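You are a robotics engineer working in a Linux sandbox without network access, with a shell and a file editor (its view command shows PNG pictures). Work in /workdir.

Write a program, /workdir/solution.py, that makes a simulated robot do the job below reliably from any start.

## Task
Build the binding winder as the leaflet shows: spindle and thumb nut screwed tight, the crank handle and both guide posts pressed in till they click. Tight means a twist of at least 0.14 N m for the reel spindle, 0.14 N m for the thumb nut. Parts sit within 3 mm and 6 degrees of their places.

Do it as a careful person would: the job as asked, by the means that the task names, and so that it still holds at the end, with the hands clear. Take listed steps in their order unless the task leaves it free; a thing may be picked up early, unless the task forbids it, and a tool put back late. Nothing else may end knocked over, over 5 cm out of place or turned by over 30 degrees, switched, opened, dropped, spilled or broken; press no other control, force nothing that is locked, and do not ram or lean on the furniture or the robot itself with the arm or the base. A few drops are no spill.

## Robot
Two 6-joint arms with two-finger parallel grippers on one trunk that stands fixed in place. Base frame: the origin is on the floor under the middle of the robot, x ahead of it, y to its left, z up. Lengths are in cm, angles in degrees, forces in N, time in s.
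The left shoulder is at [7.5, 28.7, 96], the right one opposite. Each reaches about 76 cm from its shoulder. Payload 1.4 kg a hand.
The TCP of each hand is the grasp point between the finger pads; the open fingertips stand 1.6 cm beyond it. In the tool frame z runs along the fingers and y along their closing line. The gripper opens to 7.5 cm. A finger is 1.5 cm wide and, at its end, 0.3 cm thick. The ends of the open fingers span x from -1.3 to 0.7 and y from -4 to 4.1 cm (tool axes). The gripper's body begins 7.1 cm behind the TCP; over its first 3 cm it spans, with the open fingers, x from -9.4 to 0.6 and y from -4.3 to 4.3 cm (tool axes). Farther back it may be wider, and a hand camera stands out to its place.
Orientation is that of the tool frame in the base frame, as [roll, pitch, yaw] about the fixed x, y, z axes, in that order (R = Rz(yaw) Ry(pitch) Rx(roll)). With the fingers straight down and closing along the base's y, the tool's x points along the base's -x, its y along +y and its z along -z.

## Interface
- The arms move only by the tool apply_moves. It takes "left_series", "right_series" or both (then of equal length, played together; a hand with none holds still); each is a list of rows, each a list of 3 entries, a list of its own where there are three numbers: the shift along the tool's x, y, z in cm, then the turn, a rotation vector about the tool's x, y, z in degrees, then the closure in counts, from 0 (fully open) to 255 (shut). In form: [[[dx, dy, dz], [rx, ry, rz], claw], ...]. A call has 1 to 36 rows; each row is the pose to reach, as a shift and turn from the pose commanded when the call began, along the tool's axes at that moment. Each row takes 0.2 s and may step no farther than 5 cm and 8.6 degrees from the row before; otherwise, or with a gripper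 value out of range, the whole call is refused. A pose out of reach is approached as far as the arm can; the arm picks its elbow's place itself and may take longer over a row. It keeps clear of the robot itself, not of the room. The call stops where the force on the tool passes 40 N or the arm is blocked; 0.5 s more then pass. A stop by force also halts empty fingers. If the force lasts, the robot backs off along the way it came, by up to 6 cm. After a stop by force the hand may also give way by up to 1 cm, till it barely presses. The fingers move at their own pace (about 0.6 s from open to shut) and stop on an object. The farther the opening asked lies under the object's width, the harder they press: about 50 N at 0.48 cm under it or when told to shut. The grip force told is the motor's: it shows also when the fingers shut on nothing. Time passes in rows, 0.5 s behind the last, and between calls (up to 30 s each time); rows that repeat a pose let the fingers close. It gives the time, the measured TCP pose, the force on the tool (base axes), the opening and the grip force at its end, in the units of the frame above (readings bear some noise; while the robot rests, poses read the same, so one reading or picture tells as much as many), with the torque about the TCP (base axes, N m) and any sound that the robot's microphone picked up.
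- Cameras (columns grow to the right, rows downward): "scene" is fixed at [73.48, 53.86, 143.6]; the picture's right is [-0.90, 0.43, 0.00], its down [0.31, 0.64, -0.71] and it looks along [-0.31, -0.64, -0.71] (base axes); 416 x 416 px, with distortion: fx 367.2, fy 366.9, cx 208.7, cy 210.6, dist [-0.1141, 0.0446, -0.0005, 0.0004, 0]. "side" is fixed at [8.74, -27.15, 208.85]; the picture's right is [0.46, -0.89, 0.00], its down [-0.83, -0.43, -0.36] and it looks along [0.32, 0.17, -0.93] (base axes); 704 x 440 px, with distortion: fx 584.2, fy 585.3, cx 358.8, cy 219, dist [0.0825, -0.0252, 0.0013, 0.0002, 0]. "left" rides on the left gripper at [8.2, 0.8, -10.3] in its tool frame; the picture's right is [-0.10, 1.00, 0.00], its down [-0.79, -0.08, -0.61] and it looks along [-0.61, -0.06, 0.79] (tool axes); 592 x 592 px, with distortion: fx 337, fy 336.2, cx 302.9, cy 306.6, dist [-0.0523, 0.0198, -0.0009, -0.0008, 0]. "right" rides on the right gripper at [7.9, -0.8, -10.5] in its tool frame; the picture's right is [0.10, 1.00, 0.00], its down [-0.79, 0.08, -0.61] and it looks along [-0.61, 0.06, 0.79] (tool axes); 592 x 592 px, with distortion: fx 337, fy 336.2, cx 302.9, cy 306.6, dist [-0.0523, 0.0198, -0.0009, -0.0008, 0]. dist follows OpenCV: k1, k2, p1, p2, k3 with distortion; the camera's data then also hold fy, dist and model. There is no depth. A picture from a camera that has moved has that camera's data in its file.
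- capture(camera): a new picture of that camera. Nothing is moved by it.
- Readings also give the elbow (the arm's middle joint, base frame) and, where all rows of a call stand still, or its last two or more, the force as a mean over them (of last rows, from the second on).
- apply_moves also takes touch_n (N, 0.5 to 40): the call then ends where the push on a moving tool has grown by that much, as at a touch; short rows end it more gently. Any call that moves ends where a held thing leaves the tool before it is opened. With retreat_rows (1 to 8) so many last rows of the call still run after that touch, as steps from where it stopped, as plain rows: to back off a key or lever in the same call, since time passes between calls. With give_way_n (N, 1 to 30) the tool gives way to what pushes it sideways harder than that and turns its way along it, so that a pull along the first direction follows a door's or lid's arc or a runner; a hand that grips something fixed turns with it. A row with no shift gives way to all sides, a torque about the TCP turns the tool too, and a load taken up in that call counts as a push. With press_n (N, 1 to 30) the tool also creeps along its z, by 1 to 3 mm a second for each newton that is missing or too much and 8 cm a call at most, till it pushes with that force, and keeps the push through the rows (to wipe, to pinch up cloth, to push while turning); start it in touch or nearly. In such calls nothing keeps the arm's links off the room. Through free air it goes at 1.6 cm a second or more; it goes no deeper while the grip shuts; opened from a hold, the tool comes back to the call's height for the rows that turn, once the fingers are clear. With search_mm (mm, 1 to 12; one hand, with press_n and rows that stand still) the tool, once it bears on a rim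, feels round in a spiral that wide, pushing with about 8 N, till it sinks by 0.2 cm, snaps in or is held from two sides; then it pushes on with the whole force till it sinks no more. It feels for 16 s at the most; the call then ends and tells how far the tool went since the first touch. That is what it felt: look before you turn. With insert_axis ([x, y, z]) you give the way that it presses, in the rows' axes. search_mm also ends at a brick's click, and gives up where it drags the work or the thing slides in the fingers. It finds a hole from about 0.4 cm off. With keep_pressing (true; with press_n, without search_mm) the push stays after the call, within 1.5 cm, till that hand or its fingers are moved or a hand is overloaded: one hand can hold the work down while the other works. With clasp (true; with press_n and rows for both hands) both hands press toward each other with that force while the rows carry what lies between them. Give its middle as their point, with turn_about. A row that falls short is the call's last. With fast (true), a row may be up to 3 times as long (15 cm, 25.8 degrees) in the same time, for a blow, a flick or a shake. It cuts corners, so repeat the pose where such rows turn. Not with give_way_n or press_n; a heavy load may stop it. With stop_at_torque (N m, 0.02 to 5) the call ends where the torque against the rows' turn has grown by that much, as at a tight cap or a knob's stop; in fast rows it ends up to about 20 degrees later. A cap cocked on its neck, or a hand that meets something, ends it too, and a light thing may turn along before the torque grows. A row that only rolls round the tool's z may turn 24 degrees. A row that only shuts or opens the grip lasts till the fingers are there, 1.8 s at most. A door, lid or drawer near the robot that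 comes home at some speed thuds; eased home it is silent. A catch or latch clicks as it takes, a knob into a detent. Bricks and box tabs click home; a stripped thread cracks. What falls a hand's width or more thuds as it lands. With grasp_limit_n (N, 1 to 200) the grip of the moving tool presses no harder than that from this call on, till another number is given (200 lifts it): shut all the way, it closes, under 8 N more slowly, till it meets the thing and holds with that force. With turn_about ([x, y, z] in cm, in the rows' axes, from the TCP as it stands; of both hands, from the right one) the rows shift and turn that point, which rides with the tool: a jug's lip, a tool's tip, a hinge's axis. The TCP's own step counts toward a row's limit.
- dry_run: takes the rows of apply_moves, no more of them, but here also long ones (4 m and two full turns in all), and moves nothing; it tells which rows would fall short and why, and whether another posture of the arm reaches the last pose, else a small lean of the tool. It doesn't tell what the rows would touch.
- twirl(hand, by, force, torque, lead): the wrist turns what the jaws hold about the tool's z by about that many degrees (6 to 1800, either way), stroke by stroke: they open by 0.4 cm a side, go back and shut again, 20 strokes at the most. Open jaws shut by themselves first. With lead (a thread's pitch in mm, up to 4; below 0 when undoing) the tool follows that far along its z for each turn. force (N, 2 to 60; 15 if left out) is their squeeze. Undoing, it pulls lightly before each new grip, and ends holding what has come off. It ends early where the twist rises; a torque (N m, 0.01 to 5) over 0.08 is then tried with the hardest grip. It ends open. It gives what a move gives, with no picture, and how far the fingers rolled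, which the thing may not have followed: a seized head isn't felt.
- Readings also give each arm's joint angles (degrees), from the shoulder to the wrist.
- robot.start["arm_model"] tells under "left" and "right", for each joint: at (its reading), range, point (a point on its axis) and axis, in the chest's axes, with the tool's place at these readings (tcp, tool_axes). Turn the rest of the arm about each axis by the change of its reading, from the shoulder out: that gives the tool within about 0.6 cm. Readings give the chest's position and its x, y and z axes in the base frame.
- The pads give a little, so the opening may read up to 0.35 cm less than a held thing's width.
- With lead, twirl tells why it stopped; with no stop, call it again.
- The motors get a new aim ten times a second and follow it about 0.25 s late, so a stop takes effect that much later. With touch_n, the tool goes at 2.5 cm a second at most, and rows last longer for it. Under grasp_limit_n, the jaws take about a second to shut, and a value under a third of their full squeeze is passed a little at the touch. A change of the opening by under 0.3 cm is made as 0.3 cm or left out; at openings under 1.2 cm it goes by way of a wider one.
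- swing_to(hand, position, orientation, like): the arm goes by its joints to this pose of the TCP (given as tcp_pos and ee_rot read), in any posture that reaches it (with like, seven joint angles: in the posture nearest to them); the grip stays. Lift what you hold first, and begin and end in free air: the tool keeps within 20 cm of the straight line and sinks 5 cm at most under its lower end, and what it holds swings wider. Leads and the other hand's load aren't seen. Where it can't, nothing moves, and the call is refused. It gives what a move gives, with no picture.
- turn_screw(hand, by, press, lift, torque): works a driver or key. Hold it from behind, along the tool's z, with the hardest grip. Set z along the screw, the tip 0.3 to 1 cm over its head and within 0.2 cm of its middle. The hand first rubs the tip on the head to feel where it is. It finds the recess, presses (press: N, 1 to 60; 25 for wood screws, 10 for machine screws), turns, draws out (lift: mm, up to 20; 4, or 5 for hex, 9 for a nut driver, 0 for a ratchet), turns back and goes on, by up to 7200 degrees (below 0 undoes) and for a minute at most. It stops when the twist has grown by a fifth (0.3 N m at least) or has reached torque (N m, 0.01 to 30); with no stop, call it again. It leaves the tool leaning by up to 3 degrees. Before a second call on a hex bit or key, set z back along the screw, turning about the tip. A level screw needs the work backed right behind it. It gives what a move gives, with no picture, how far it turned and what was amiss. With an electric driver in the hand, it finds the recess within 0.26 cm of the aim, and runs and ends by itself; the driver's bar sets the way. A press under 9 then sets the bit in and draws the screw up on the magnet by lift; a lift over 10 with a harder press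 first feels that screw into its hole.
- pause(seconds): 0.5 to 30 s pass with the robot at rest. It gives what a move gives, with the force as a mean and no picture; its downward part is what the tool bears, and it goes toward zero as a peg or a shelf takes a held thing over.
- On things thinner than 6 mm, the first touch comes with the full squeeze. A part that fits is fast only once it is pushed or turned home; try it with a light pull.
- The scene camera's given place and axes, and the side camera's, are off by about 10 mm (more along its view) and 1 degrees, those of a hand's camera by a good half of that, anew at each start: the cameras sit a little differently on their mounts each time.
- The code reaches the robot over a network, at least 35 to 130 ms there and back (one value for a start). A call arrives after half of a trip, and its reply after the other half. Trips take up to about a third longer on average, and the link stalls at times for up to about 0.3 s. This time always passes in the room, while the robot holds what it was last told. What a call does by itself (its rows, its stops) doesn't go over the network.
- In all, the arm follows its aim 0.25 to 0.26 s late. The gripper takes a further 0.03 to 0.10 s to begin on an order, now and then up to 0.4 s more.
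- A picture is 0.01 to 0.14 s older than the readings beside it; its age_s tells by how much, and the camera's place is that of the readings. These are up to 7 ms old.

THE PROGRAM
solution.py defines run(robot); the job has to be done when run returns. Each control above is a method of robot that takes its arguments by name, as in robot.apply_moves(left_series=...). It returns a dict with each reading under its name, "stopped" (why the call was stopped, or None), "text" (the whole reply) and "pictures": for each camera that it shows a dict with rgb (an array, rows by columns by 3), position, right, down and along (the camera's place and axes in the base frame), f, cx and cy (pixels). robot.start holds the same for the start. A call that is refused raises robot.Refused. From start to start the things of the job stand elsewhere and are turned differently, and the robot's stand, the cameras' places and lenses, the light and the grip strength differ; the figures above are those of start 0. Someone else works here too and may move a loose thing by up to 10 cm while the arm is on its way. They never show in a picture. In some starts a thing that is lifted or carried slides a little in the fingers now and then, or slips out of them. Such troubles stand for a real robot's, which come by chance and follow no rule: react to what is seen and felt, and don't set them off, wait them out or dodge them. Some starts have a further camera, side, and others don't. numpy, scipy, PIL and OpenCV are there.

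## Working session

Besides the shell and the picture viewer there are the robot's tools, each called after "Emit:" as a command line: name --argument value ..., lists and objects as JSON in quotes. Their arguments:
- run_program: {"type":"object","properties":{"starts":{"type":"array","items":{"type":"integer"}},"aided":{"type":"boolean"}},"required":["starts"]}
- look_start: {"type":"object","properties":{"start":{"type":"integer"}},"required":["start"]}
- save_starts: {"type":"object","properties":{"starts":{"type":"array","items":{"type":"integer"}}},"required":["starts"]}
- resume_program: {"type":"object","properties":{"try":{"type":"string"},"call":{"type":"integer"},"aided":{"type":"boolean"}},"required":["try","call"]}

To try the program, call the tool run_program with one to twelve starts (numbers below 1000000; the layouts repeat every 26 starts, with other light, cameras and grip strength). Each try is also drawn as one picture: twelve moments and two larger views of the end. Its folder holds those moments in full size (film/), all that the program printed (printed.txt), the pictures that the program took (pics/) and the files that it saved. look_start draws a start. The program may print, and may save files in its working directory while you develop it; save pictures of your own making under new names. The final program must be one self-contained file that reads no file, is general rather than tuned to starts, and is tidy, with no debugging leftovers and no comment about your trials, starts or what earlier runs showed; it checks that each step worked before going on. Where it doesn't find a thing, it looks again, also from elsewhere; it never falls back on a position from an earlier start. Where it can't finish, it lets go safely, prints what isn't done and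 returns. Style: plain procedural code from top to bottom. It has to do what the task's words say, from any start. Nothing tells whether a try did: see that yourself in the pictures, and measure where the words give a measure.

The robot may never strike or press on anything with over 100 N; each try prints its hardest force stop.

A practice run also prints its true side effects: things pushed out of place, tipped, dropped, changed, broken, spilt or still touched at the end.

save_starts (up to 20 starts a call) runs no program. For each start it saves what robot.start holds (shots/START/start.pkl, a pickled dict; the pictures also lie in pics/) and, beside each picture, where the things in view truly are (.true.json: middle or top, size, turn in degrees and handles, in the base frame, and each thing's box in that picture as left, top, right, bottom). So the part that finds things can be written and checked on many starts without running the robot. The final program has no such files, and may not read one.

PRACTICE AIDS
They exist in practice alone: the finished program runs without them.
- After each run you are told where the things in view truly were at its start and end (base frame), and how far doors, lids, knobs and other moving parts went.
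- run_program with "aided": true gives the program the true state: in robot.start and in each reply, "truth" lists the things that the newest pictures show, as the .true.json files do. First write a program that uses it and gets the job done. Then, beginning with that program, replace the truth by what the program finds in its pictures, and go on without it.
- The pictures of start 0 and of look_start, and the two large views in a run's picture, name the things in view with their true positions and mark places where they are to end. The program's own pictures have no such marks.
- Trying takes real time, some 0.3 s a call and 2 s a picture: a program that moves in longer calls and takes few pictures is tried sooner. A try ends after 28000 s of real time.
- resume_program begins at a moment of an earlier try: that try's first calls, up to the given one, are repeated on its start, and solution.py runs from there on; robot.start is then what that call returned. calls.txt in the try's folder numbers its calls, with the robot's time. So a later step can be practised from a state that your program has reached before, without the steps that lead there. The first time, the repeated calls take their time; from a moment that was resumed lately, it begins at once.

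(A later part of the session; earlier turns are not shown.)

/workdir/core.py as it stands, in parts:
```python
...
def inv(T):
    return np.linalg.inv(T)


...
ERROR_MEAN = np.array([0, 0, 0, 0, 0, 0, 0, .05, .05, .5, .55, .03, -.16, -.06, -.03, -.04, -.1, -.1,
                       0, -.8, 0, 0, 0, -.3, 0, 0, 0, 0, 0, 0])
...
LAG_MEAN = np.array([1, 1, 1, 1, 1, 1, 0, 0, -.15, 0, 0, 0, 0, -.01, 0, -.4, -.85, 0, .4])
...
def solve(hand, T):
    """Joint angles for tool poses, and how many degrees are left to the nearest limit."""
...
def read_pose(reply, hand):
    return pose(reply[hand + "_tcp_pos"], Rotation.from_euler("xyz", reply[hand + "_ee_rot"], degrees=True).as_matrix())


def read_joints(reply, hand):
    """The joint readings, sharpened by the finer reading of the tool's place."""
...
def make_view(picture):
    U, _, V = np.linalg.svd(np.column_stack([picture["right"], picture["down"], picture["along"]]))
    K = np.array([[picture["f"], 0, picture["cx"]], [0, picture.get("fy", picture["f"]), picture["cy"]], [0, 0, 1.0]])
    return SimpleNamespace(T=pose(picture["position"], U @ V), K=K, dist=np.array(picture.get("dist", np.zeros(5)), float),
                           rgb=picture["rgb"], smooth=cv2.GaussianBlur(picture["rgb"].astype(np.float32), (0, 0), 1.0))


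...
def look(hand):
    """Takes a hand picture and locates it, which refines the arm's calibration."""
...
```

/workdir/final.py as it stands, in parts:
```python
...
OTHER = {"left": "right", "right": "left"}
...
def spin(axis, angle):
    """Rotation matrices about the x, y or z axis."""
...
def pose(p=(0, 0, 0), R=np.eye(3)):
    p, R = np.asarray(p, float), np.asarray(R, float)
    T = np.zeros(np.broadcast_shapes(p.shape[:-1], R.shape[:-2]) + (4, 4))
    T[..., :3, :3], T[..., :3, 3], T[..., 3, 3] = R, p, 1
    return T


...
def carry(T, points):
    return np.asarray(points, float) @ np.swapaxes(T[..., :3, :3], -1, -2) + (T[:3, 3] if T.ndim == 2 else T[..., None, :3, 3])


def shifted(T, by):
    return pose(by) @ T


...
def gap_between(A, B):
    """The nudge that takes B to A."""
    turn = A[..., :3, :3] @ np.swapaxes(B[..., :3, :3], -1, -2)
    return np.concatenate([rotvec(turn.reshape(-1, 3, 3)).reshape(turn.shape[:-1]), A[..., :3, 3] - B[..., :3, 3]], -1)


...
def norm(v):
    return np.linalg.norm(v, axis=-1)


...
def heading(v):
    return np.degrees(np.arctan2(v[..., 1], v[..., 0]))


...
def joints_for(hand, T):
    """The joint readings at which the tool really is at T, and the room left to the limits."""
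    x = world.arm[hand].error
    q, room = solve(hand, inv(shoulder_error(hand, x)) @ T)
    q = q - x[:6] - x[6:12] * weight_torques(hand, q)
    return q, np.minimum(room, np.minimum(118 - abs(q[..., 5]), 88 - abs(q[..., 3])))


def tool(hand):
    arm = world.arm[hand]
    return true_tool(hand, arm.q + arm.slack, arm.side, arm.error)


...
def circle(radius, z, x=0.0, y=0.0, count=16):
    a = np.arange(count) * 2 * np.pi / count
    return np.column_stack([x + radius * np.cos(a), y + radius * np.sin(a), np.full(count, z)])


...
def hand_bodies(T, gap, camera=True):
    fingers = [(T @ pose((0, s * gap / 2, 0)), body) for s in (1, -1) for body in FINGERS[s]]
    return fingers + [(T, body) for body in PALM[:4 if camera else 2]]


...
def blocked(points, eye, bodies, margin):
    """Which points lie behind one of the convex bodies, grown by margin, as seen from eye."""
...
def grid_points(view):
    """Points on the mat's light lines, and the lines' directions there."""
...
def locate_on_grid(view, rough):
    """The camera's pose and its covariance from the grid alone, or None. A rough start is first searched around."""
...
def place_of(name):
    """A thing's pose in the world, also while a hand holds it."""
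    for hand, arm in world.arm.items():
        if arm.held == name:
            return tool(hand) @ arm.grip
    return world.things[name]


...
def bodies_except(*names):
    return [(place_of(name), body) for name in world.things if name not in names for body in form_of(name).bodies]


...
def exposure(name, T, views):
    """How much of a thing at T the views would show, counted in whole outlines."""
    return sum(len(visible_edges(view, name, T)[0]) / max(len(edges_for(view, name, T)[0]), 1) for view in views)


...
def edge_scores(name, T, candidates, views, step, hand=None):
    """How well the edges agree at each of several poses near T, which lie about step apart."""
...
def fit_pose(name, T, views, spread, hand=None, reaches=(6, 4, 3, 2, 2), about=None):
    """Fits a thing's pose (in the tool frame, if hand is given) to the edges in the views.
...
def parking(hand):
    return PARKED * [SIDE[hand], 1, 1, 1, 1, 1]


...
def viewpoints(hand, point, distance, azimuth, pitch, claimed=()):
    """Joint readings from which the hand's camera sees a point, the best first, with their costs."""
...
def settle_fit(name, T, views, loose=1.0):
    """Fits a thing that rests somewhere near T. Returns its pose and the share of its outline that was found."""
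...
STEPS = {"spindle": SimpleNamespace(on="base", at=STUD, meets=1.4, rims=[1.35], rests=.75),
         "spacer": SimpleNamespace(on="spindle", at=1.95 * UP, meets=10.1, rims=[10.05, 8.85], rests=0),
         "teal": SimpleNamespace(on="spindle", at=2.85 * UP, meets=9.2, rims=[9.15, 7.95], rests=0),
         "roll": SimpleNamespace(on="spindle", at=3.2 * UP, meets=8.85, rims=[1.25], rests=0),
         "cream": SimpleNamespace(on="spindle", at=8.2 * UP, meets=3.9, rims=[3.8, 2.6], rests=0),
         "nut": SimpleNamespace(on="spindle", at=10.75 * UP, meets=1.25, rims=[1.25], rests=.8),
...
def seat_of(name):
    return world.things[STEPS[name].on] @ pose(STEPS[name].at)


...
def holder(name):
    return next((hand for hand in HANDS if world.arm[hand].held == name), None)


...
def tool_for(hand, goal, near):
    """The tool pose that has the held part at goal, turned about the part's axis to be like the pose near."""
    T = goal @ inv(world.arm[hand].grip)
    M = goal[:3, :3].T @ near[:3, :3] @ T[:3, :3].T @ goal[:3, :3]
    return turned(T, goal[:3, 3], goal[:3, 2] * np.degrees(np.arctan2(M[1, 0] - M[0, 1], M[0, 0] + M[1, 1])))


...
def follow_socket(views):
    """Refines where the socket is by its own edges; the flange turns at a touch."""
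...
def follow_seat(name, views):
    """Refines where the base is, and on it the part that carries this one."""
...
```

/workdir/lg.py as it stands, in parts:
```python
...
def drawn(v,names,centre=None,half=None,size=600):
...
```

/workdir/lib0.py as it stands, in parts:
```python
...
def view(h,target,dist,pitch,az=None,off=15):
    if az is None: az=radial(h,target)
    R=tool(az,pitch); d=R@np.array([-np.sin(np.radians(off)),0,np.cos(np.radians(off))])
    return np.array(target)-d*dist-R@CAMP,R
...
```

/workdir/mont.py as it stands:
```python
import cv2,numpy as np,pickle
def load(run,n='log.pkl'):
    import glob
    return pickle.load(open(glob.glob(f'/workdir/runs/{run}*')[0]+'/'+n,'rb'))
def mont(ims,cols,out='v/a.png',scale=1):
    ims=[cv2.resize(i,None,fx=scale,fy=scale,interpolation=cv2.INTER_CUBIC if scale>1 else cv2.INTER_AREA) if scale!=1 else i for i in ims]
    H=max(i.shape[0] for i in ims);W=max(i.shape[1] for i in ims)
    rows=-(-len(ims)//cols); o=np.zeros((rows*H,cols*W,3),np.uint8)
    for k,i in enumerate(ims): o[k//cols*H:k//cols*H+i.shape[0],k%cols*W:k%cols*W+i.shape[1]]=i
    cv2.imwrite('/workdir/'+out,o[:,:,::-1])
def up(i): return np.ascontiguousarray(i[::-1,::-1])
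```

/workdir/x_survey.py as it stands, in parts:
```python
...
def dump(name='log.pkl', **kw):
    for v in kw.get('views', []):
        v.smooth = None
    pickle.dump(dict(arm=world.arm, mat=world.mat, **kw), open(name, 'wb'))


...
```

View /workdir/v/a.png

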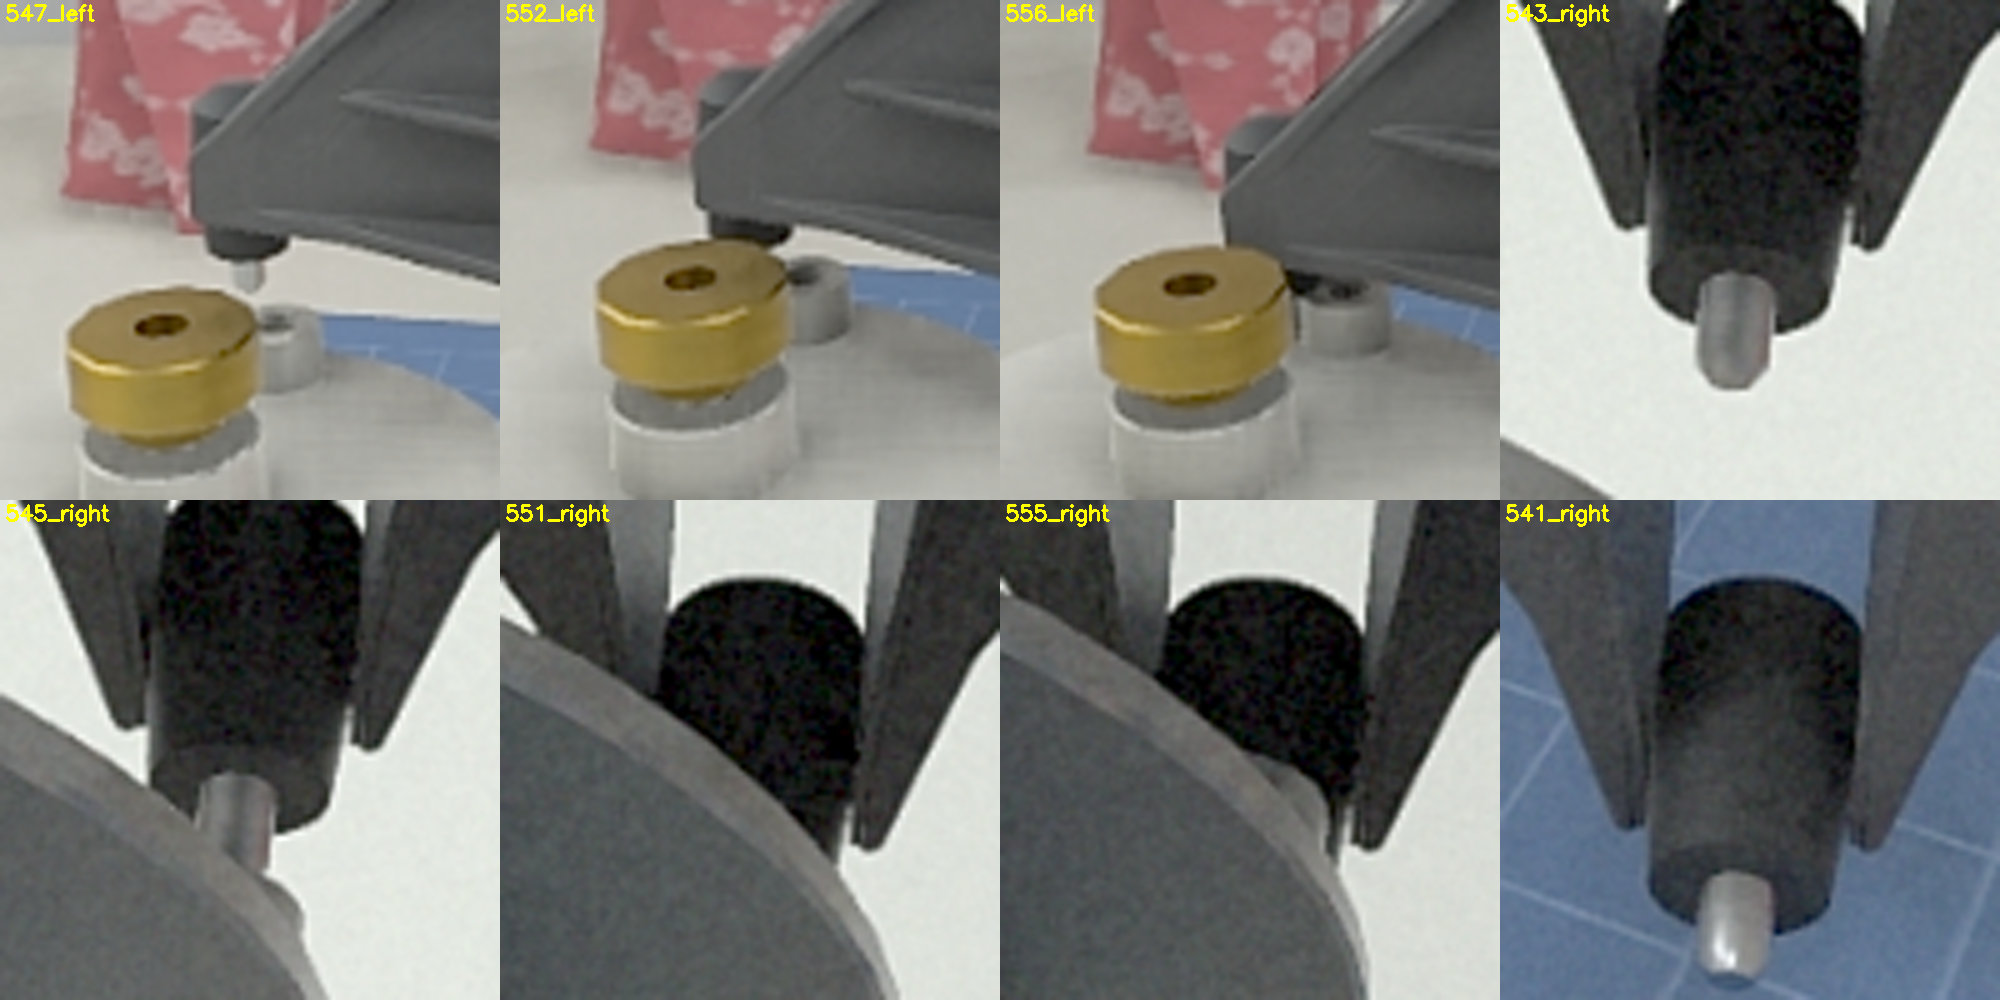

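```bash
cd /workdir; cat runs/056_start204/pics/547_left.json; echo; ls runs/056_start204/pics | grep png | tr '\n' ' '; head -c 1500 replay.py; ls -d runs/05[1-5]*| tr '\n' ' '; nproc
```

```text
{"position": [46.69, 15.15, 101.42], "right": [0.9485, 0.2586, 0.1826], "down": [-0.176, -0.0488, 0.9832], "along": [0.2631, -0.9648, -0.0008], "f": 337.0, "cx": 302.9, "cy": 306.6, "fy": 336.2, "dist": [-0.0523, 0.0198, -0.0009, -0.0008, 0], "model": "radial", "age_s": 0.014}
000_left.png 000_right.png 000_scene.png 000_side.png 001_scene.png 002_right.png 003_left.png 004_side.png 010_left.png 012_left.png 015_left.png 017_left.png 020_left.png 022_left.png 025_left.png 027_left.png 030_left.png 032_left.png 035_left.png 038_left.png 042_right.png 045_right.png 047_right.png 050_right.png 053_right.png 055_right.png 058_right.png 060_right.png 063_right.png 065_right.png 068_right.png 071_right.png 075_right.png 077_right.png 080_right.png 085_right.png 089_right.png 091_right.png 103_right.png 105_left.png 109_right.png 207_right.png 209_left.png 212_right.png 230_right.png 233_left.png 235_right.png 238_left.png 243_left.png 245_left.png 247_left.png 251_right.png 265_right.png 267_left.png 269_left.png 273_left.png 279_left.png 281_left.png 283_left.png 285_right.png 300_right.png 302_left.png 304_left.png 307_right.png 312_right.png 315_right.png 317_right.png 319_left.png 328_right.png 330_left.png 332_right.png 334_right.png 338_right.png 344_right.png 346_right.png 348_right.png 350_left.png 361_right.png 364_left.png 367_right.png 375_right.png 377_left.png 379_right.png 382_right.png 387_right.png 389_right.png 391_right.png 393_left.png 396_right.png 397_left.png 401_right.png 403_left.png 406_right.png 506_right.png 508_left.png 511_right.png 527_right.png 529_left.png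 531_right.png 533_right.png 536_right.png 541_right.png 543_right.png 545_right.png 547_left.png 551_right.png 552_left.png 555_right.png 556_left.png 564_right.png 566_left.png 574_right.png 576_right.png 578_right.png 580_left.png 582_right.png 585_right.png 587_right.png 595_right.png 597_right.png 600_right.png 602_right.png 607_right.png 609_right.png 613_right.png 615_right.png 620_right.png 622_right.png 625_right.png 627_right.png 632_right.png 634_right.png 637_right.png 639_right.png 645_right.png 647_right.png 650_right.png 652_right.png 657_right.png 659_right.png from mont import *
import core as c, numpy as np, pickle
np.set_printoptions(precision=2, suppress=True, linewidth=170)
class Fake:
    def capture(s,camera): return dict(pictures={camera:s.pic})
def replay(run,st,mat,verbose=False):
    L=load(run); f=Fake(); f.start=pickle.load(open(f'/workdir/shots/{st}/start.pkl','rb')); c.wake(f); c.world.mat=np.array(mat); V=[]
    for l in L:
        if l['cam'] not in c.HANDS: continue
        h=l['cam']; c.take_readings(l['rd']); a=c.world.arm[h]
        a.side=np.tanh((c.solve(h,c.pose(*l['cmd'][h]))[0]-a.q)/.1)
        f.pic=l['pic']; v=c.look(h); v.name=l['name']; V.append(v)
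        if verbose: print(h,v.located,getattr(v,'miss',0))
    return V
runs/051_start129 runs/051_start136 runs/051_start137 runs/051_start138 runs/051_start140 runs/051_start141 runs/051_start142 runs/051_start143 runs/051_start144 runs/051_start145 runs/051_start146 runs/051_start147 runs/052_start148 runs/052_start149 runs/052_start150 runs/052_start151 runs/052_start152 runs/052_start153 runs/052_start154 runs/052_start155 runs/052_start156 runs/052_start157 runs/052_start158 runs/052_start159 runs/053_start0 runs/053_start1 runs/053_start10 runs/053_start11 runs/053_start12 runs/053_start13 runs/053_start2 runs/053_start3 runs/053_start5 runs/053_start6 runs/053_start7 runs/053_start8 runs/054_start14 runs/054_start15 runs/054_start16 runs/054_start17 runs/054_start18 runs/054_start19 runs/054_start20 runs/054_start21 runs/054_start22 runs/054_start23 runs/054_start24 runs/054_start25 runs/055_start10 runs/055_start22 runs/055_start3 runs/055_start5 2
```

```bash
cd /workdir; cat src/*.py > core.py; cat > t90.py <<'E'
import json,glob,os,cv2,pickle,sys,numpy as np,core as c
from types import SimpleNamespace as NS
np.set_printoptions(precision=2, suppress=True, linewidth=170)
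c.note=lambda *a,**k:None
W=c.world
def pic(f):
    p=json.load(open(f[:-4]+'.json')); p['rgb']=cv2.imread(f)[:,:,::-1].copy(); return p
class Fake:
    def capture(s,camera): return dict(pictures={camera:s.pic})
def rebuild(d,mat,upto):
    W.robot=f=Fake(); W.mat=np.array(mat); W.arm={}; W.things={}; W.unseen=0; W.arms_apart=5.8
    st=pickle.load(open('shots/0/start.pkl','rb'))
    for h in c.HANDS:
        T=c.read_pose(st,h); q=c.read_joints(st,h)
        W.arm[h]=NS(q=q,aim=q.copy(),side=np.zeros(6),slack=np.zeros(6),lead=np.zeros(6),lag=c.LAG_MEAN.copy(),opening=7.5,gap=7.5,held=None,hold=None,grip=None,error=c.ERROR_MEAN.copy(),spread=np.diag(c.ERROR_SPREAD**2),sights=[],shunned=[],mount=c.inv(T)@c.make_view(st['pictures'][h]).T)
    V={}
    for fn in sorted(glob.glob(d+'/pics/*.png')):
        k,h=os.path.basename(fn)[:-4].split('_'); k=int(k)
        if h not in c.HANDS or k<10 or k>upto: continue
        f.pic=pic(fn); a=W.arm[h]
        q=c.solve(h,c.make_view(f.pic).T@c.inv(a.mount))[0]
        a.side=np.clip(a.side+(q-a.q)/.17,-1,1); a.q=q; a.slack=a.slack*0
        V[k]=v=c.look(h); v.q={g:W.arm[g].q for g in c.HANDS}
    return V
if __name__=='__main__':
    V=rebuild('runs/056_start204',[53.2,-3.0],556)
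    pickle.dump((W.arm,{k:v for k,v in V.items() if k>500}),open('o204.pkl','wb'))
    print({h:len(W.arm[h].sights) for h in c.HANDS})
E
time python3 t90.py
```

```text
{'left': 40, 'right': 57}
real	0m11.458s
user	0m11.627s
sys	0m0.694s
```

```bash
cd /workdir; cat > t91.py <<'E'
import pickle,cv2,numpy as np,core as c
from types import SimpleNamespace as NS
from mont import mont
import lg
W=c.world; W.mat=np.array([53.2,-3.0]); W.unseen=0
W.arm,V=pickle.load(open('o204.pkl','rb'))
def stack(B,yaw):
    W.things={'base':B}
    for n in list(c.STEPS)[:6]: W.things[n]=c.seat_of(n)
    W.things['cream']=W.things['cream']@c.pose(R=c.spin(2,yaw))
stack(c.pose([56.65,-3.05,74.3],c.spin(2,-90)),0)
for k in (527,529): V[k].hands={h:V[k].hands[h] for h in c.HANDS}
c.follow_seat('nut',[V[527],V[529]]); print(W.things['base'][:3,3],c.heading(W.things['base'][:3,0]))
W.things['cream']=c.settle_fit('cream',W.things['cream'],[V[527],V[529]],.2)[0]; C=W.things['cream']; print(C[:3,3],c.heading(C[:3,0]),c.seat_of('crank')[:3,3])
keep=dict(W.things)
for k in (547,552,556):
  W.things=dict(keep); v=V[k]; v.hands['right']=(V[{547:545,552:551,556:555}[k]].hands['right'][0],1.8)
  views=[V[{547:545,552:551,556:555}[k]],v]
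  c.note=print
  c.follow_seat('crank',views); print(k,c.seat_of('crank')[:3,3])
  c.note=lambda *a,**k:None
  angles=np.arange(-30,30.1,1.5); turns=keep['cream']@c.pose(R=c.spin(2,angles)); print(c.edge_scores('socket',keep['cream'],turns,[v],.06))
  if k==547: ims=[]
  ims.append(lg.drawn(v,['socket','nut'] if W.things.update(socket=W.things['cream']) is None else [],c.seat_of('crank')[:3,3],4,500))
mont(ims,3)
E
python3 t91.py
```

```text
Traceback (most recent call last):
  File "/workdir/t91.py", line 13, in <module>
    c.follow_seat('nut',[V[527],V[529]]); print(W.things['base'][:3,3],c.heading(W.things['base'][:3,0]))
    ~~~~~~~~~~~~~^^^^^^^^^^^^^^^^^^^^^^^
  File "/workdir/core.py", line 1988, in follow_seat
    note("base", share, gap_between(T, world.things["base"]), [v.located for v in views])
                                                               ^^^^^^^^^
AttributeError: 'types.SimpleNamespace' object has no attribute 'located'
```

View /workdir/v/a.png

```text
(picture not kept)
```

```bash
cd /workdir; sed -i "s/^def stack/for v in V.values(): v.located=True\ndef stack/" t91.py; python3 t91.py
```

```text
[56.72 -3.12 74.31] -90.44422358313966
[56.65 -7.64 85.28] -93.3302222074519 [ 56.39 -12.14  86.58]
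base 0.7674418604651163 [-0.   -0.    0.55 -0.45 -0.08  0.  ] [True, True]
carrier socket 0.6666666666666666 3.0 [-0.04 -0.02  0.  ]
547 [ 56.33 -12.2   86.58]
[0.05 0.05 0.05 0.06 0.06 0.06 0.07 0.07 0.07 0.07 0.08 0.08 0.08 0.09 0.1  0.1  0.1  0.11 0.13 0.16 0.18 0.18 0.17 0.18 0.19 0.18 0.15 0.12 0.13 0.12 0.12 0.09 0.06
 0.07 0.08 0.12 0.14 0.16 0.17 0.18 0.19]
base 0.7674418604651163 [-0.   -0.    0.56 -0.44 -0.08  0.  ] [True, True]
carrier socket 0.85 4.5 [ 0.02  0.02 -0.  ]
552 [ 56.43 -12.21  86.58]
[0.05 0.05 0.05 0.05 0.06 0.06 0.06 0.07 0.07 0.08 0.08 0.08 0.08 0.09 0.1  0.11 0.11 0.11 0.14 0.2  0.23 0.22 0.2  0.2  0.21 0.19 0.16 0.11 0.11 0.11 0.09 0.08 0.06
 0.06 0.07 0.12 0.14 0.16 0.15 0.17 0.18]
base 0.7906976744186046 [-0.   -0.    0.57 -0.45 -0.08  0.  ] [True, True]
carrier socket 0.7142857142857143 -6.0 [ 0.01  0.03 -0.  ]
556 [ 55.6  -12.11  86.58]
[0.04 0.04 0.04 0.04 0.03 0.03 0.03 0.03 0.03 0.04 0.06 0.08 0.1  0.12 0.11 0.09 0.08 0.08 0.08 0.09 0.09 0.09 0.08 0.06 0.05 0.07 0.07 0.08 0.06 0.04 0.04 0.03 0.03
 0.02 0.02 0.04 0.06 0.06 0.07 0.08 0.08]
```

```bash
cd /workdir; cat >> t91.py <<'E'
c.note=lambda *a,**k:None
W.things=dict(keep)
ims=[lg.drawn(V[k],list(W.things),None,None,660) for k in (529,547,545)]
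mont(ims,3,'v/b.png')
for k in (547,552,556):
    v=V[k]; print(k,v.T[:3,3], len(c.grid_points(v)[0]))
    f=c.locate_on_grid(v,False); print(None if f is None else (c.gap_between(f[0],v.T),np.sqrt(np.diag(f[1]))))
E
python3 t91.py | tail -n 6
```

```text
547 [ 46.65  15.58 100.5 ] 1226
(array([ 0.04,  0.04, -0.01,  0.03, -0.  ,  0.04]), array([0.07, 0.09, 0.09, 0.09, 0.04, 0.05]))
552 [ 46.74  15.5  100.47] 1219
(array([ 0.01, -0.01,  0.03, -0.02,  0.  ,  0.01]), array([0.07, 0.1 , 0.1 , 0.1 , 0.04, 0.05]))
556 [ 46.76  15.44 100.49] 1238
(array([ 0.01, -0.  ,  0.01, -0.01,  0.  ,  0.01]), array([0.08, 0.09, 0.09, 0.1 , 0.04, 0.06]))
```

View /workdir/v/b.png

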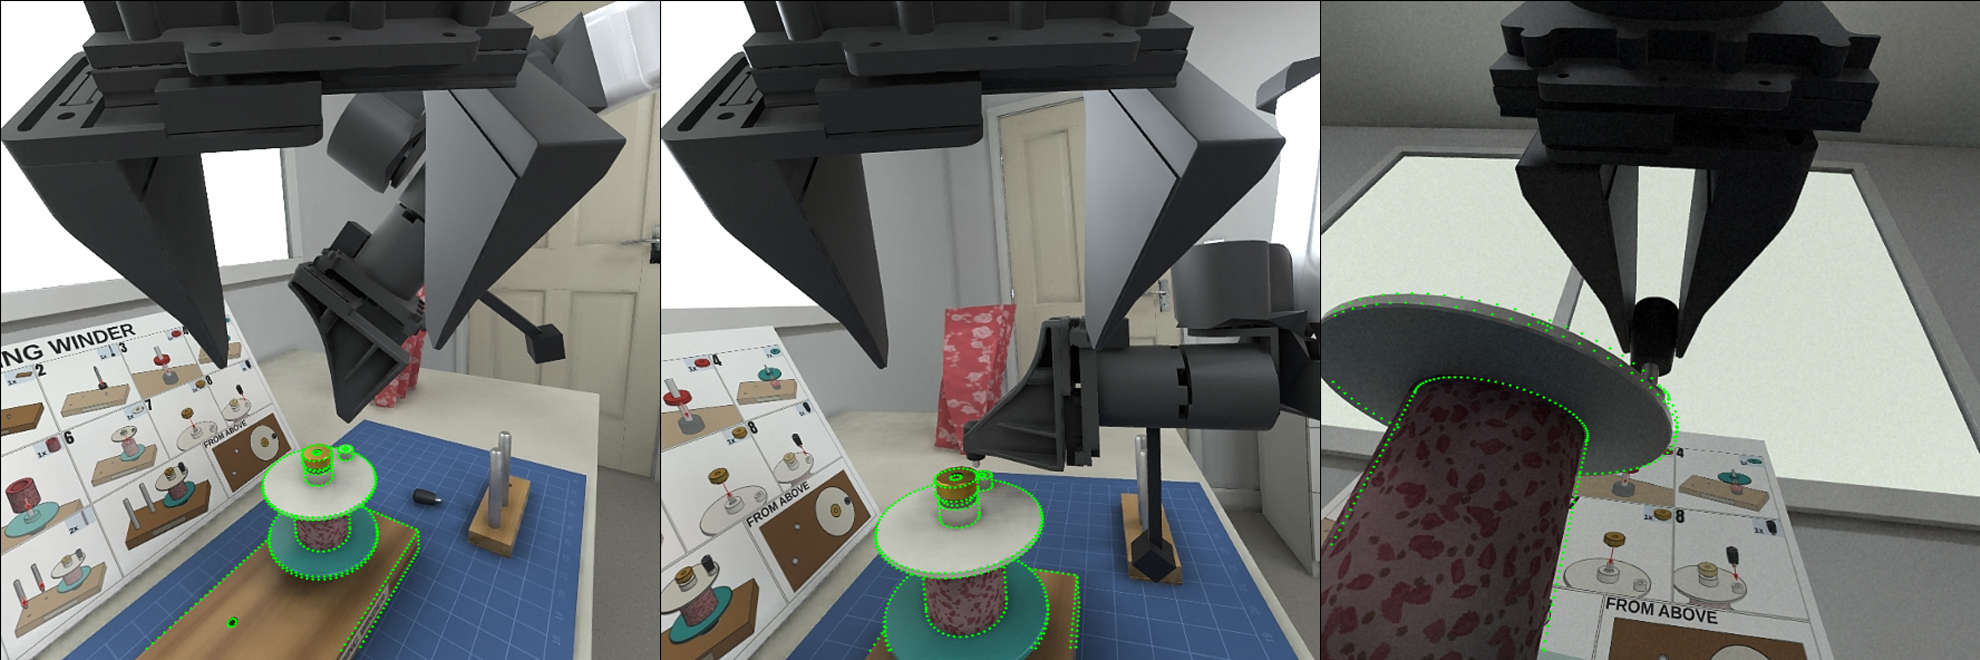

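```bash
cd /workdir; cat > t92.py <<'E'
import glob,pickle,numpy as np,sys
for d in sorted(glob.glob('runs/05[1-4]*')):
    try: L=pickle.load(open(d+'/log.pkl','rb'))
    except Exception as e: continue
    out=[]; on=False; prev=None
    for e in L['log']:
        t=' '.join(e['text'].split()); held=[a.held for a in e['arm'].values()]
        if 'crank' in held:
            w=t.split()
            if w[0]=='base': out.append('B%s(%.2f)'%(w[1],np.linalg.norm([float(x) for x in t.split('[')[1].split(']')[0].split()][3:5])))
            if t.startswith('carrier socket'): out.append('S%s/%s'%(w[2],w[3]))
            if w[0]=='rim': out.append('r%.2f'%float(t.split('[')[1].split(']')[0].split()[1]))
            if w[0]=='press': out.append('P'+w[2]+('!' if "'crank'" in t else ''))
            if w[0]=='TROUBLE': out.append('T')
    if out: print(d[5:],' '.join(out)[:230])
E
python3 t92.py; grep -n "note(" src/i_act.py src/j_fit_on.py
```

```text
051_start129 B0.95(0.01) S0.81/0.00 r0.45 r0.15 P17!
051_start136 B0.93(0.01) S0.86/-3.00 r0.21 P17!
051_start137 B0.93(0.02) S0.84/0.75 r0.71 r0.15 P17!
051_start138 B0.85(0.01) S0.88/0.75 r0.66 r-0.06 P17 P23!
051_start140 B0.92(0.03) S0.94/-9.00 r0.69 r0.51 B0.87(0.01) S1.00/0.75 r0.14 P17!
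051_start141 B0.92(0.05) S0.92/-2.25 r0.16 P17!
051_start142 B0.80(0.10) S0.62/-0.75 r0.83 r0.71 B0.72(0.03) S0.90/-4.50 r0.12 P17!
051_start143 B0.95(0.01) S0.67/-0.75 r0.28 P17 P23!
051_start144 B0.83(0.05) S0.86/-4.50 r0.17 P17!
051_start145 B0.70(0.02) S0.83/-3.75 r0.09 P17!
051_start146 B0.80(0.00) S0.95/-1.50 r0.76 r0.58 B0.85(0.00) S0.89/-1.50 r0.09 P17!
051_start147 B0.84(0.03) S0.86/-6.00 r0.06 P17!
052_start148 B1.00(0.02) S0.84/0.00 r0.18 P17!
052_start149 B0.73(0.00) S0.92/-1.50 r0.12 P17!
052_start150 B0.93(0.03) S0.89/0.75 r0.19 P17 P23!
052_start151 B0.75(0.05) S1.00/-3.00 r0.16 P17!
052_start152 B0.90(0.03) S0.88/-3.00 r0.18 P17!
052_start153 B0.85(0.01) S0.89/0.75 r0.21 P17 P23 P30 P17!
052_start154 B0.96(0.02) S0.78/-8.25 r0.23 P17!
052_start155 B0.98(0.03) S0.79/-6.75 r0.56 r0.08 P17!
052_start156 B0.90(0.02) S0.69/-3.00 r0.52 r0.12 P17 P23!
052_start157 B0.73(0.03) S0.80/0.75 r0.20 P17!
052_start158 B0.96(0.02) S0.92/-0.75 r0.56 r-0.03 P17!
052_start159 B0.75(0.03) S0.97/-0.75 r0.54 r-0.00 P17!
054_start14 B0.96(0.03) S0.70/0.00 r0.17 P17 P23!
054_start16 B0.80(0.01) S0.86/0.00 r0.13 P17!
054_start17 B0.96(0.01) S0.71/0.00 r0.12 P17 P23!
054_start18 B0.97(0.00) S0.86/0.75 r-0.02 P17!
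054_start19 B0.75(0.01) S0.94/-3.00 r0.12 P17!
054_start22 B0.84(0.08) S0.82/0.00 r0.16 P17 P23!
054_start23 B0.75(0.02) S0.97/-1.50 r0.20 P17!
054_start25 B0.98(0.01) S0.92/-2.25 r0.18 P17 P23!
src/i_act.py:16:    note("approach", name, share, view.located, gap_between(T, world.things[name]), view=view)
src/i_act.py:27:        note("badgap", name, gap)
src/i_act.py:71:    note("sight", name, 0.0, share, gap_between(grip, arm.grip), arm.gap, view=views)
src/i_act.py:78:    note("plan", name, hand, 180 - tilt(plan.hold.poses[0]), plan.hold.height, plan.hold.opening, plan.final, plan.cost)
src/i_act.py:85:    note("at", name, gap_between(tool(hand), grasp))
src/i_act.py:135:    note("down", name, short, gap_between(tool(hand), tool_for(hand, goal, near)))
src/i_act.py:149:    note("rake", name, hand, 180 - tilt(start), heading(start[:3, 2]), way)
src/j_fit_on.py:23:    note("carrier socket", share, angles[scores.argmax()], gap_between(T, turns[scores.argmax()])[3:])
src/j_fit_on.py:31:    note("base", share, gap_between(T, world.things["base"]), [v.located for v in views])
src/j_fit_on.py:61:    note("inspect", name, most - .03, np.array(offset(name)), view=views)
src/j_fit_on.py:101:        note("rim", name, rim, radius, np.array(offset(name)), world.arm[hand].force)
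src/j_fit_on.py:116:            note("jam", name, height, np.array(offset(name)), world.arm[hand].force)
src/j_fit_on.py:140:        note("home", name, np.array(offset(name)))
src/j_fit_on.py:155:        note("press", name, force, world.clicked, np.array(offset(name)))
```

```bash
cd /workdir; cat > t93.py <<'E'
import glob,pickle,numpy as np,sys,time,core as c,lg
W=c.world
def old(views):
    c.follow_socket(views)
def new(views):
    angles = np.arange(-30, 30.1, .75)
    turns = W.things["cream"] @ c.pose(R=c.spin(2, angles))
    views = [view for view in views if view.T[2, 3] > turns[0, 2, 3] + 5]
    scores = np.array([c.edge_scores("socket", T, T[None], views, .06)[0] for T in turns]) * (1 - np.abs(angles) / 120)
    T, share = c.fit_pose("socket", turns[scores.argmax()], views, [.01, .01, .01, .2, .2, .05], reaches=(3, 2, 2))
    if share > .35:
        W.things["cream"] = T
    return share
def trial(views,ref,priors=(-10,-5,0,5,10)):
    keep=dict(W.things); out=[]
    for f in (old,new):
        r=[]
        for a in priors:
            W.things=dict(keep); W.things['cream']=keep['cream']@c.pose(R=c.spin(2,a)); f(views)
            r.append(c.norm(c.seat_of('crank')[:2,3]-ref))
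        out.append(np.array(r))
    W.things=keep
    return out
if __name__=='__main__':
  part=int(sys.argv[1])
  if part==0:
    W.mat=np.array([53.2,-3.0]); W.unseen=0
    W.arm,V=pickle.load(open('o204.pkl','rb'))
    for v in V.values(): v.located=True
    W.things={'base':c.pose([56.7,-3.1,74.31],c.spin(2,-90.4))}
    for n in list(c.STEPS)[:6]: W.things[n]=c.seat_of(n)
    t=time.time(); print(new([V[527],V[529]]),time.time()-t,c.seat_of('crank')[:3,3])
    for k,r in ((547,545),(552,551),(556,555)):
        V[k].hands['right']=(V[r].hands['right'][0],1.8)
        print(k,*trial([V[r],V[k]],c.seat_of('crank')[:2,3],(-10,-5,0,2,3,4,5,7,10)),c.exposure('base',W.things['base'],[V[r],V[k]]),c.fit_pose('base',W.things['base'],[V[r],V[k]],[.01,.01,1.5,.3,.3,.01])[1])
  for d in sorted(glob.glob('runs/05[124]*'))[part::2]:
    L=lg.rd(d[5:]+'/'); E=L['log']
    for i,e in enumerate(E):
        if e['text'].startswith('sight crank') and len(e['views'])==2 and i+2<len(E) and E[i+2]['text'].startswith('carrier socket'):
            views=lg.at(e); W.things=dict(E[i+3]['things'])
            print(d[5:],e['call'],*trial(views,c.seat_of('crank')[:2,3]),'%.2f'%c.exposure('base',W.things['base'],views),flush=True)
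E
(OMP_NUM_THREADS=1 timeout 280 python3 t93.py 0 > o1.txt 2>&1 & OMP_NUM_THREADS=1 timeout 280 python3 t93.py 1 > o2.txt 2>&1; wait); cat o1.txt o2.txt
```

```text
0.8767123287671232 0.3380277156829834 [ 56.43 -12.14  86.53]
547 [0.45 0.13 0.07 0.08 0.51 0.52 0.49 0.52 1.12] [0.49 0.52 0.51 0.49 0.51 0.52 0.49 0.52 0.52] 0.14057507987220447 0.6739130434782609
552 [0.1  0.1  0.1  0.1  0.11 0.1  0.48 0.51 0.53] [0.1  0.1  0.1  0.5  0.51 0.5  0.5  0.5  0.5 ] 0.13738019169329074 0.6666666666666666
556 [0.8  0.49 0.51 0.5  0.05 0.79 0.79 0.79 0.86] [0.8  0.8  0.24 0.23 0.24 0.25 0.23 0.25 0.25] 0.13738019169329074 0.7272727272727273
051_start129 518 [0. 0. 0. 0. 0.] [0. 0. 0. 0. 0.] 0.37
051_start137 467 [0.   0.   0.01 0.   0.  ] [0.   0.01 0.01 0.01 0.01] 0.18
051_start140 567 [0.01 0.01 0.01 0.02 0.01] [0.01 0.01 0.01 0.02 0.01] 0.16
051_start140 580 [0.01 0.01 0.01 0.01 0.01] [0.01 0.01 0.01 0.01 0.01] 0.17
051_start142 509 [0.38 0.02 0.03 0.02 0.03] [0.02 0.03 0.03 0.03 0.03] 0.05
051_start142 529 [0.01 0.01 0.   0.01 0.  ] [0.01 0.01 0.   0.01 0.  ] 0.18
051_start144 542 [0.   0.01 0.   0.   0.  ] [0.   0.01 0.   0.   0.  ] 0.22
051_start146 526 [0.01 0.01 0.   0.01 0.01] [0.01 0.01 0.   0.01 0.01] 0.20
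051_start146 539 [0.   0.   0.   0.   0.01] [0.   0.   0.   0.   0.01] 0.19
052_start148 545 [0.01 0.01 0.01 0.01 0.01] [0.01 0.01 0.01 0.01 0.01] 0.15
052_start150 483 [0. 0. 0. 0. 0.] [0.01 0.   0.   0.   0.  ] 0.36
052_start152 513 [0.   0.   0.01 0.   0.  ] [0.   0.   0.01 0.   0.  ] 0.22
052_start154 630 [0.01 0.01 0.01 0.01 0.01] [0.01 0.01 0.01 0.01 0.01] 0.20
052_start156 516 [0.56 0.   0.   0.   0.  ] [0. 0. 0. 0. 0.] 0.28
052_start158 518 [0.01 0.02 0.02 0.02 0.02] [0.01 0.01 0.02 0.01 0.02] 0.17
054_start14 541 [0. 0. 0. 0. 0.] [0. 0. 0. 0. 0.] 0.31
054_start16 580 [0.01 0.01 0.01 0.01 0.01] [0.01 0.01 0.01 0.01 0.01] 0.19
054_start18 592 [0. 0. 0. 0. 0.] [0. 0. 0. 0. 0.] 0.40
054_start22 557 [0. 0. 0. 0. 0.] [0. 0. 0. 0. 0.] 0.56
051_start136 601 [0. 0. 0. 0. 0.] [0. 0. 0. 0. 0.] 0.52
051_start138 543 [0.01 0.01 0.01 0.01 0.01] [0.01 0.01 0.01 0.01 0.01] 0.21
051_start141 498 [0.   0.   0.   0.   0.01] [0.   0.   0.   0.   0.01] 0.16
051_start143 628 [0.   0.01 0.   0.   0.  ] [0.   0.   0.   0.01 0.  ] 0.51
051_start145 513 [0.02 0.02 0.01 0.   0.01] [0.02 0.02 0.01 0.02 0.01] 0.14
051_start147 481 [0.   0.01 0.   0.   0.01] [0.   0.01 0.   0.   0.01] 0.19
052_start149 492 [0.01 0.   0.   0.01 0.01] [0.01 0.   0.   0.01 0.  ] 0.18
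052_start151 506 [0. 0. 0. 0. 0.] [0. 0. 0. 0. 0.] 0.20
052_start153 477 [0. 0. 0. 0. 0.] [0. 0. 0. 0. 0.] 0.25
052_start155 532 [0.   0.01 0.01 0.   0.01] [0.   0.01 0.01 0.   0.01] 0.33
052_start157 505 [0.03 0.01 0.02 0.03 0.03] [0.03 0.01 0.02 0.   0.01] 0.20
052_start159 498 [0. 0. 0. 0. 0.] [0. 0. 0. 0. 0.] 0.19
054_start17 555 [0. 0. 0. 0. 0.] [0. 0. 0. 0. 0.] 0.43
054_start19 581 [0.01 0.02 0.01 0.01 0.01] [0.01 0.01 0.01 0.01 0.01] 0.17
054_start23 549 [0.   0.   0.01 0.   0.01] [0.   0.   0.01 0.   0.01] 0.20
054_start25 561 [0.   0.   0.   0.   0.01] [0. 0. 0. 0. 0.] 0.62
```

```bash
cd /workdir; cat > t94.py <<'E'
import glob,pickle,numpy as np,sys,time,core as c,lg,copy
from types import SimpleNamespace as NS
W=c.world
def choose(hand,ringed,K):
    other=c.OTHER[hand]; name='crank'
    seat,T=c.seat_of(name),c.tool(hand)
    heights=np.linspace(.2,c.STEPS[name].meets+c.HOVER,5)
    claimed=c.joints_for(hand,np.array([c.tool_for(hand,c.shifted(seat,h*c.UP),T) for h in heights]))[0]
    points=c.carry(c.place_of(name),np.outer([0,-1,W.arm[hand].hold.height],c.UP))
    az=c.heading(np.cross(T[:3,1],c.UP))+np.array([85,-85])
    found=c.viewpoints(other,points.mean(0),17,az,35,claimed)
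    front=c.hand_bodies(c.tool(hand),W.arm[hand].gap)+c.bodies_except(name,'spindle','base')
    res=[]
    for pts in (points,np.vstack([points,c.carry(seat,c.circle(1.1,.85,count=K))])):
        best=sorted(found,key=lambda f:f[0]+25*c.blocked(pts,f[2],front,.1).mean())[0]
        eye=best[2]; ring=c.carry(seat,c.circle(.85,.8,count=24))
        d=eye-seat[:3,3]
        res.append('%.1f hid %.2f/%.2f az %d el %d d %d'%(best[0],c.blocked(ring,eye,front,0).mean(),c.blocked(points,eye,front,.1).mean(),c.heading(d),np.degrees(np.arcsin(d[2]/c.norm(d))),c.norm(d)))
    return ' | '.join(res)
part=int(sys.argv[1]); W.arms_apart=5.8
if part==0:
    W.mat=np.array([53.2,-3.0]); W.unseen=0
    W.arm,V=pickle.load(open('o204.pkl','rb'))
    W.things={'base':c.pose([56.7,-3.1,74.31],c.spin(2,-90.4))}
    for n in list(c.STEPS)[:6]: W.things[n]=c.seat_of(n)
    W.things['block']=c.pose([43.2,-26.5,74.3],c.spin(2,-90))
    a=W.arm['right']; a.q=V[545].q['right']; a.held='crank'; a.gap=1.75; a.hold=NS(height=2.4); W.arm['left'].q=c.parking('left')
    C0=W.things['cream']
    for yaw in (2,0,-3):
        W.things['cream']=C0@c.pose(R=c.spin(2,yaw))
        W.things['crank']=c.shifted(c.seat_of('crank'),1.65*c.UP); a.grip=c.inv(c.tool('right'))@W.things['crank']
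        print(204,choose('right',1,6))
for d in sorted(glob.glob('runs/05[124]*'))[part::2]:
    L=lg.rd(d[5:]+'/'); E=L['log']
    for i,e in enumerate(E):
        if e['text'].startswith('sight crank') and len(e['views'])==2 and i+2<len(E) and E[i+2]['text'].startswith('carrier socket'):
            views=lg.at(e); hand=c.holder('crank'); W.things=dict(E[i+3]['things'])
            ex=[round(c.exposure('socket',W.things['cream'],[v]),2) for v in views]
            print(d[5:],ex,choose(hand,1,6),flush=True); break
E
(OMP_NUM_THREADS=1 timeout 280 python3 t94.py 0 > o1.txt 2>&1 & OMP_NUM_THREADS=1 timeout 280 python3 t94.py 1 > o2.txt 2>&1; wait); cat o1.txt o2.txt
```

```text
204 4.8 hid 0.46/0.67 az 109 el 25 d 33 | 7.5 hid 0.00/0.67 az 130 el 15 d 32
204 4.8 hid 0.42/0.67 az 110 el 25 d 33 | 7.5 hid 0.00/0.67 az 130 el 15 d 32
204 4.8 hid 0.29/0.67 az 110 el 25 d 33 | 7.5 hid 0.00/0.67 az 130 el 15 d 32
051_start129 [0.72, 1.0] 3.4 hid 0.00/0.00 az 139 el 36 d 26 | 3.4 hid 0.00/0.00 az 139 el 36 d 26
051_start137 [1.0, 1.0] 4.0 hid 0.00/0.67 az 119 el 34 d 33 | 4.0 hid 0.00/0.67 az 119 el 34 d 33
051_start140 [1.0, 1.0] 4.5 hid 0.00/0.67 az 118 el 26 d 32 | 4.5 hid 0.00/0.67 az 118 el 26 d 32
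051_start142 [1.0, 0.3] 6.1 hid 0.71/0.33 az 80 el 26 d 26 | 4.1 hid 0.00/0.67 az 120 el 35 d 33
051_start144 [1.0, 1.0] 4.3 hid 0.00/0.67 az 119 el 35 d 33 | 4.3 hid 0.00/0.67 az 119 el 35 d 33
051_start146 [1.0, 1.0] 4.3 hid 0.00/0.67 az 119 el 34 d 33 | 4.3 hid 0.00/0.67 az 119 el 34 d 33
052_start148 [1.0, 1.0] 4.7 hid 0.00/0.67 az 120 el 25 d 33 | 4.8 hid 0.00/0.67 az 130 el 25 d 33
052_start150 [0.58, 1.0] 3.9 hid 0.00/0.33 az 139 el 26 d 26 | 3.9 hid 0.00/0.33 az 139 el 26 d 26
052_start152 [1.0, 0.97] 3.9 hid 0.00/0.67 az 120 el 34 d 33 | 3.9 hid 0.00/0.67 az 120 el 34 d 33
052_start154 [1.0, 1.0] 4.1 hid 0.00/0.67 az 118 el 35 d 33 | 4.1 hid 0.00/0.67 az 118 el 35 d 33
052_start156 [0.71, 1.0] 4.8 hid 0.00/0.33 az 129 el 25 d 26 | 4.8 hid 0.00/0.33 az 129 el 25 d 26
052_start158 [1.0, 1.0] 4.7 hid 0.00/0.67 az 119 el 25 d 33 | 4.9 hid 0.00/0.67 az 119 el 35 d 33
054_start14 [0.8, 1.0] 4.6 hid 0.00/0.33 az 129 el 26 d 26 | 4.6 hid 0.00/0.33 az 129 el 26 d 26
054_start16 [1.0, 1.0] 4.2 hid 0.00/0.67 az 120 el 34 d 33 | 4.2 hid 0.00/0.67 az 120 el 34 d 33
054_start18 [0.94, 1.0] 6.1 hid 0.00/0.00 az 119 el 27 d 26 | 3.0 hid 0.00/0.33 az 159 el 27 d 26
054_start22 [1.0, 1.0] 6.2 hid 0.00/0.67 az -109 el 25 d 33 | 6.2 hid 0.00/0.67 az -109 el 25 d 33
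051_start136 [0.47, 1.0] 3.3 hid 0.00/0.33 az 159 el 26 d 26 | 3.3 hid 0.00/0.33 az 159 el 26 d 26
051_start138 [1.0, 0.97] 4.2 hid 0.00/0.67 az 120 el 34 d 33 | 4.2 hid 0.00/0.67 az 120 el 34 d 33
051_start141 [1.0, 1.0] 4.0 hid 0.00/0.67 az 119 el 34 d 33 | 4.0 hid 0.00/0.67 az 119 el 34 d 33
051_start143 [0.62, 0.97] 3.7 hid 0.00/0.33 az 160 el 34 d 26 | 3.7 hid 0.00/0.33 az 160 el 34 d 26
051_start145 [1.0, 1.0] 4.1 hid 0.00/0.67 az 109 el 34 d 33 | 4.3 hid 0.00/0.67 az 119 el 34 d 33
051_start147 [1.0, 1.0] 4.1 hid 0.00/0.67 az 109 el 35 d 33 | 4.1 hid 0.00/0.67 az 119 el 35 d 33
052_start149 [1.0, 1.0] 3.9 hid 0.00/0.67 az 119 el 35 d 33 | 3.9 hid 0.00/0.67 az 119 el 35 d 33
052_start151 [1.0, 0.86] 4.0 hid 0.00/0.33 az 109 el 35 d 33 | 4.2 hid 0.00/0.33 az 119 el 35 d 33
052_start153 [1.0, 1.0] 4.1 hid 0.17/0.67 az 110 el 34 d 33 | 4.1 hid 0.00/0.67 az 120 el 34 d 33
052_start155 [0.47, 1.0] 3.2 hid 0.00/0.33 az 149 el 36 d 26 | 3.2 hid 0.00/0.33 az 149 el 36 d 26
052_start157 [1.0, 1.0] 4.1 hid 0.00/0.33 az 119 el 35 d 33 | 4.1 hid 0.00/0.33 az 119 el 35 d 33
052_start159 [1.0, 0.86] 4.7 hid 0.00/0.67 az 110 el 35 d 33 | 5.2 hid 0.00/0.67 az 120 el 25 d 33
054_start17 [0.83, 1.0] 3.7 hid 0.00/0.33 az 159 el 35 d 26 | 3.7 hid 0.00/0.33 az 159 el 35 d 26
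054_start19 [1.0, 0.86] 3.9 hid 0.04/0.67 az 109 el 35 d 33 | 4.1 hid 0.00/0.67 az 119 el 35 d 33
054_start23 [1.0, 0.86] 4.1 hid 0.04/0.67 az 109 el 35 d 33 | 4.3 hid 0.00/0.67 az 119 el 35 d 33
054_start25 [0.36, 1.0] 3.9 hid 0.00/0.33 az 139 el 25 d 26 | 3.9 hid 0.00/0.33 az 139 el 25 d 26
```

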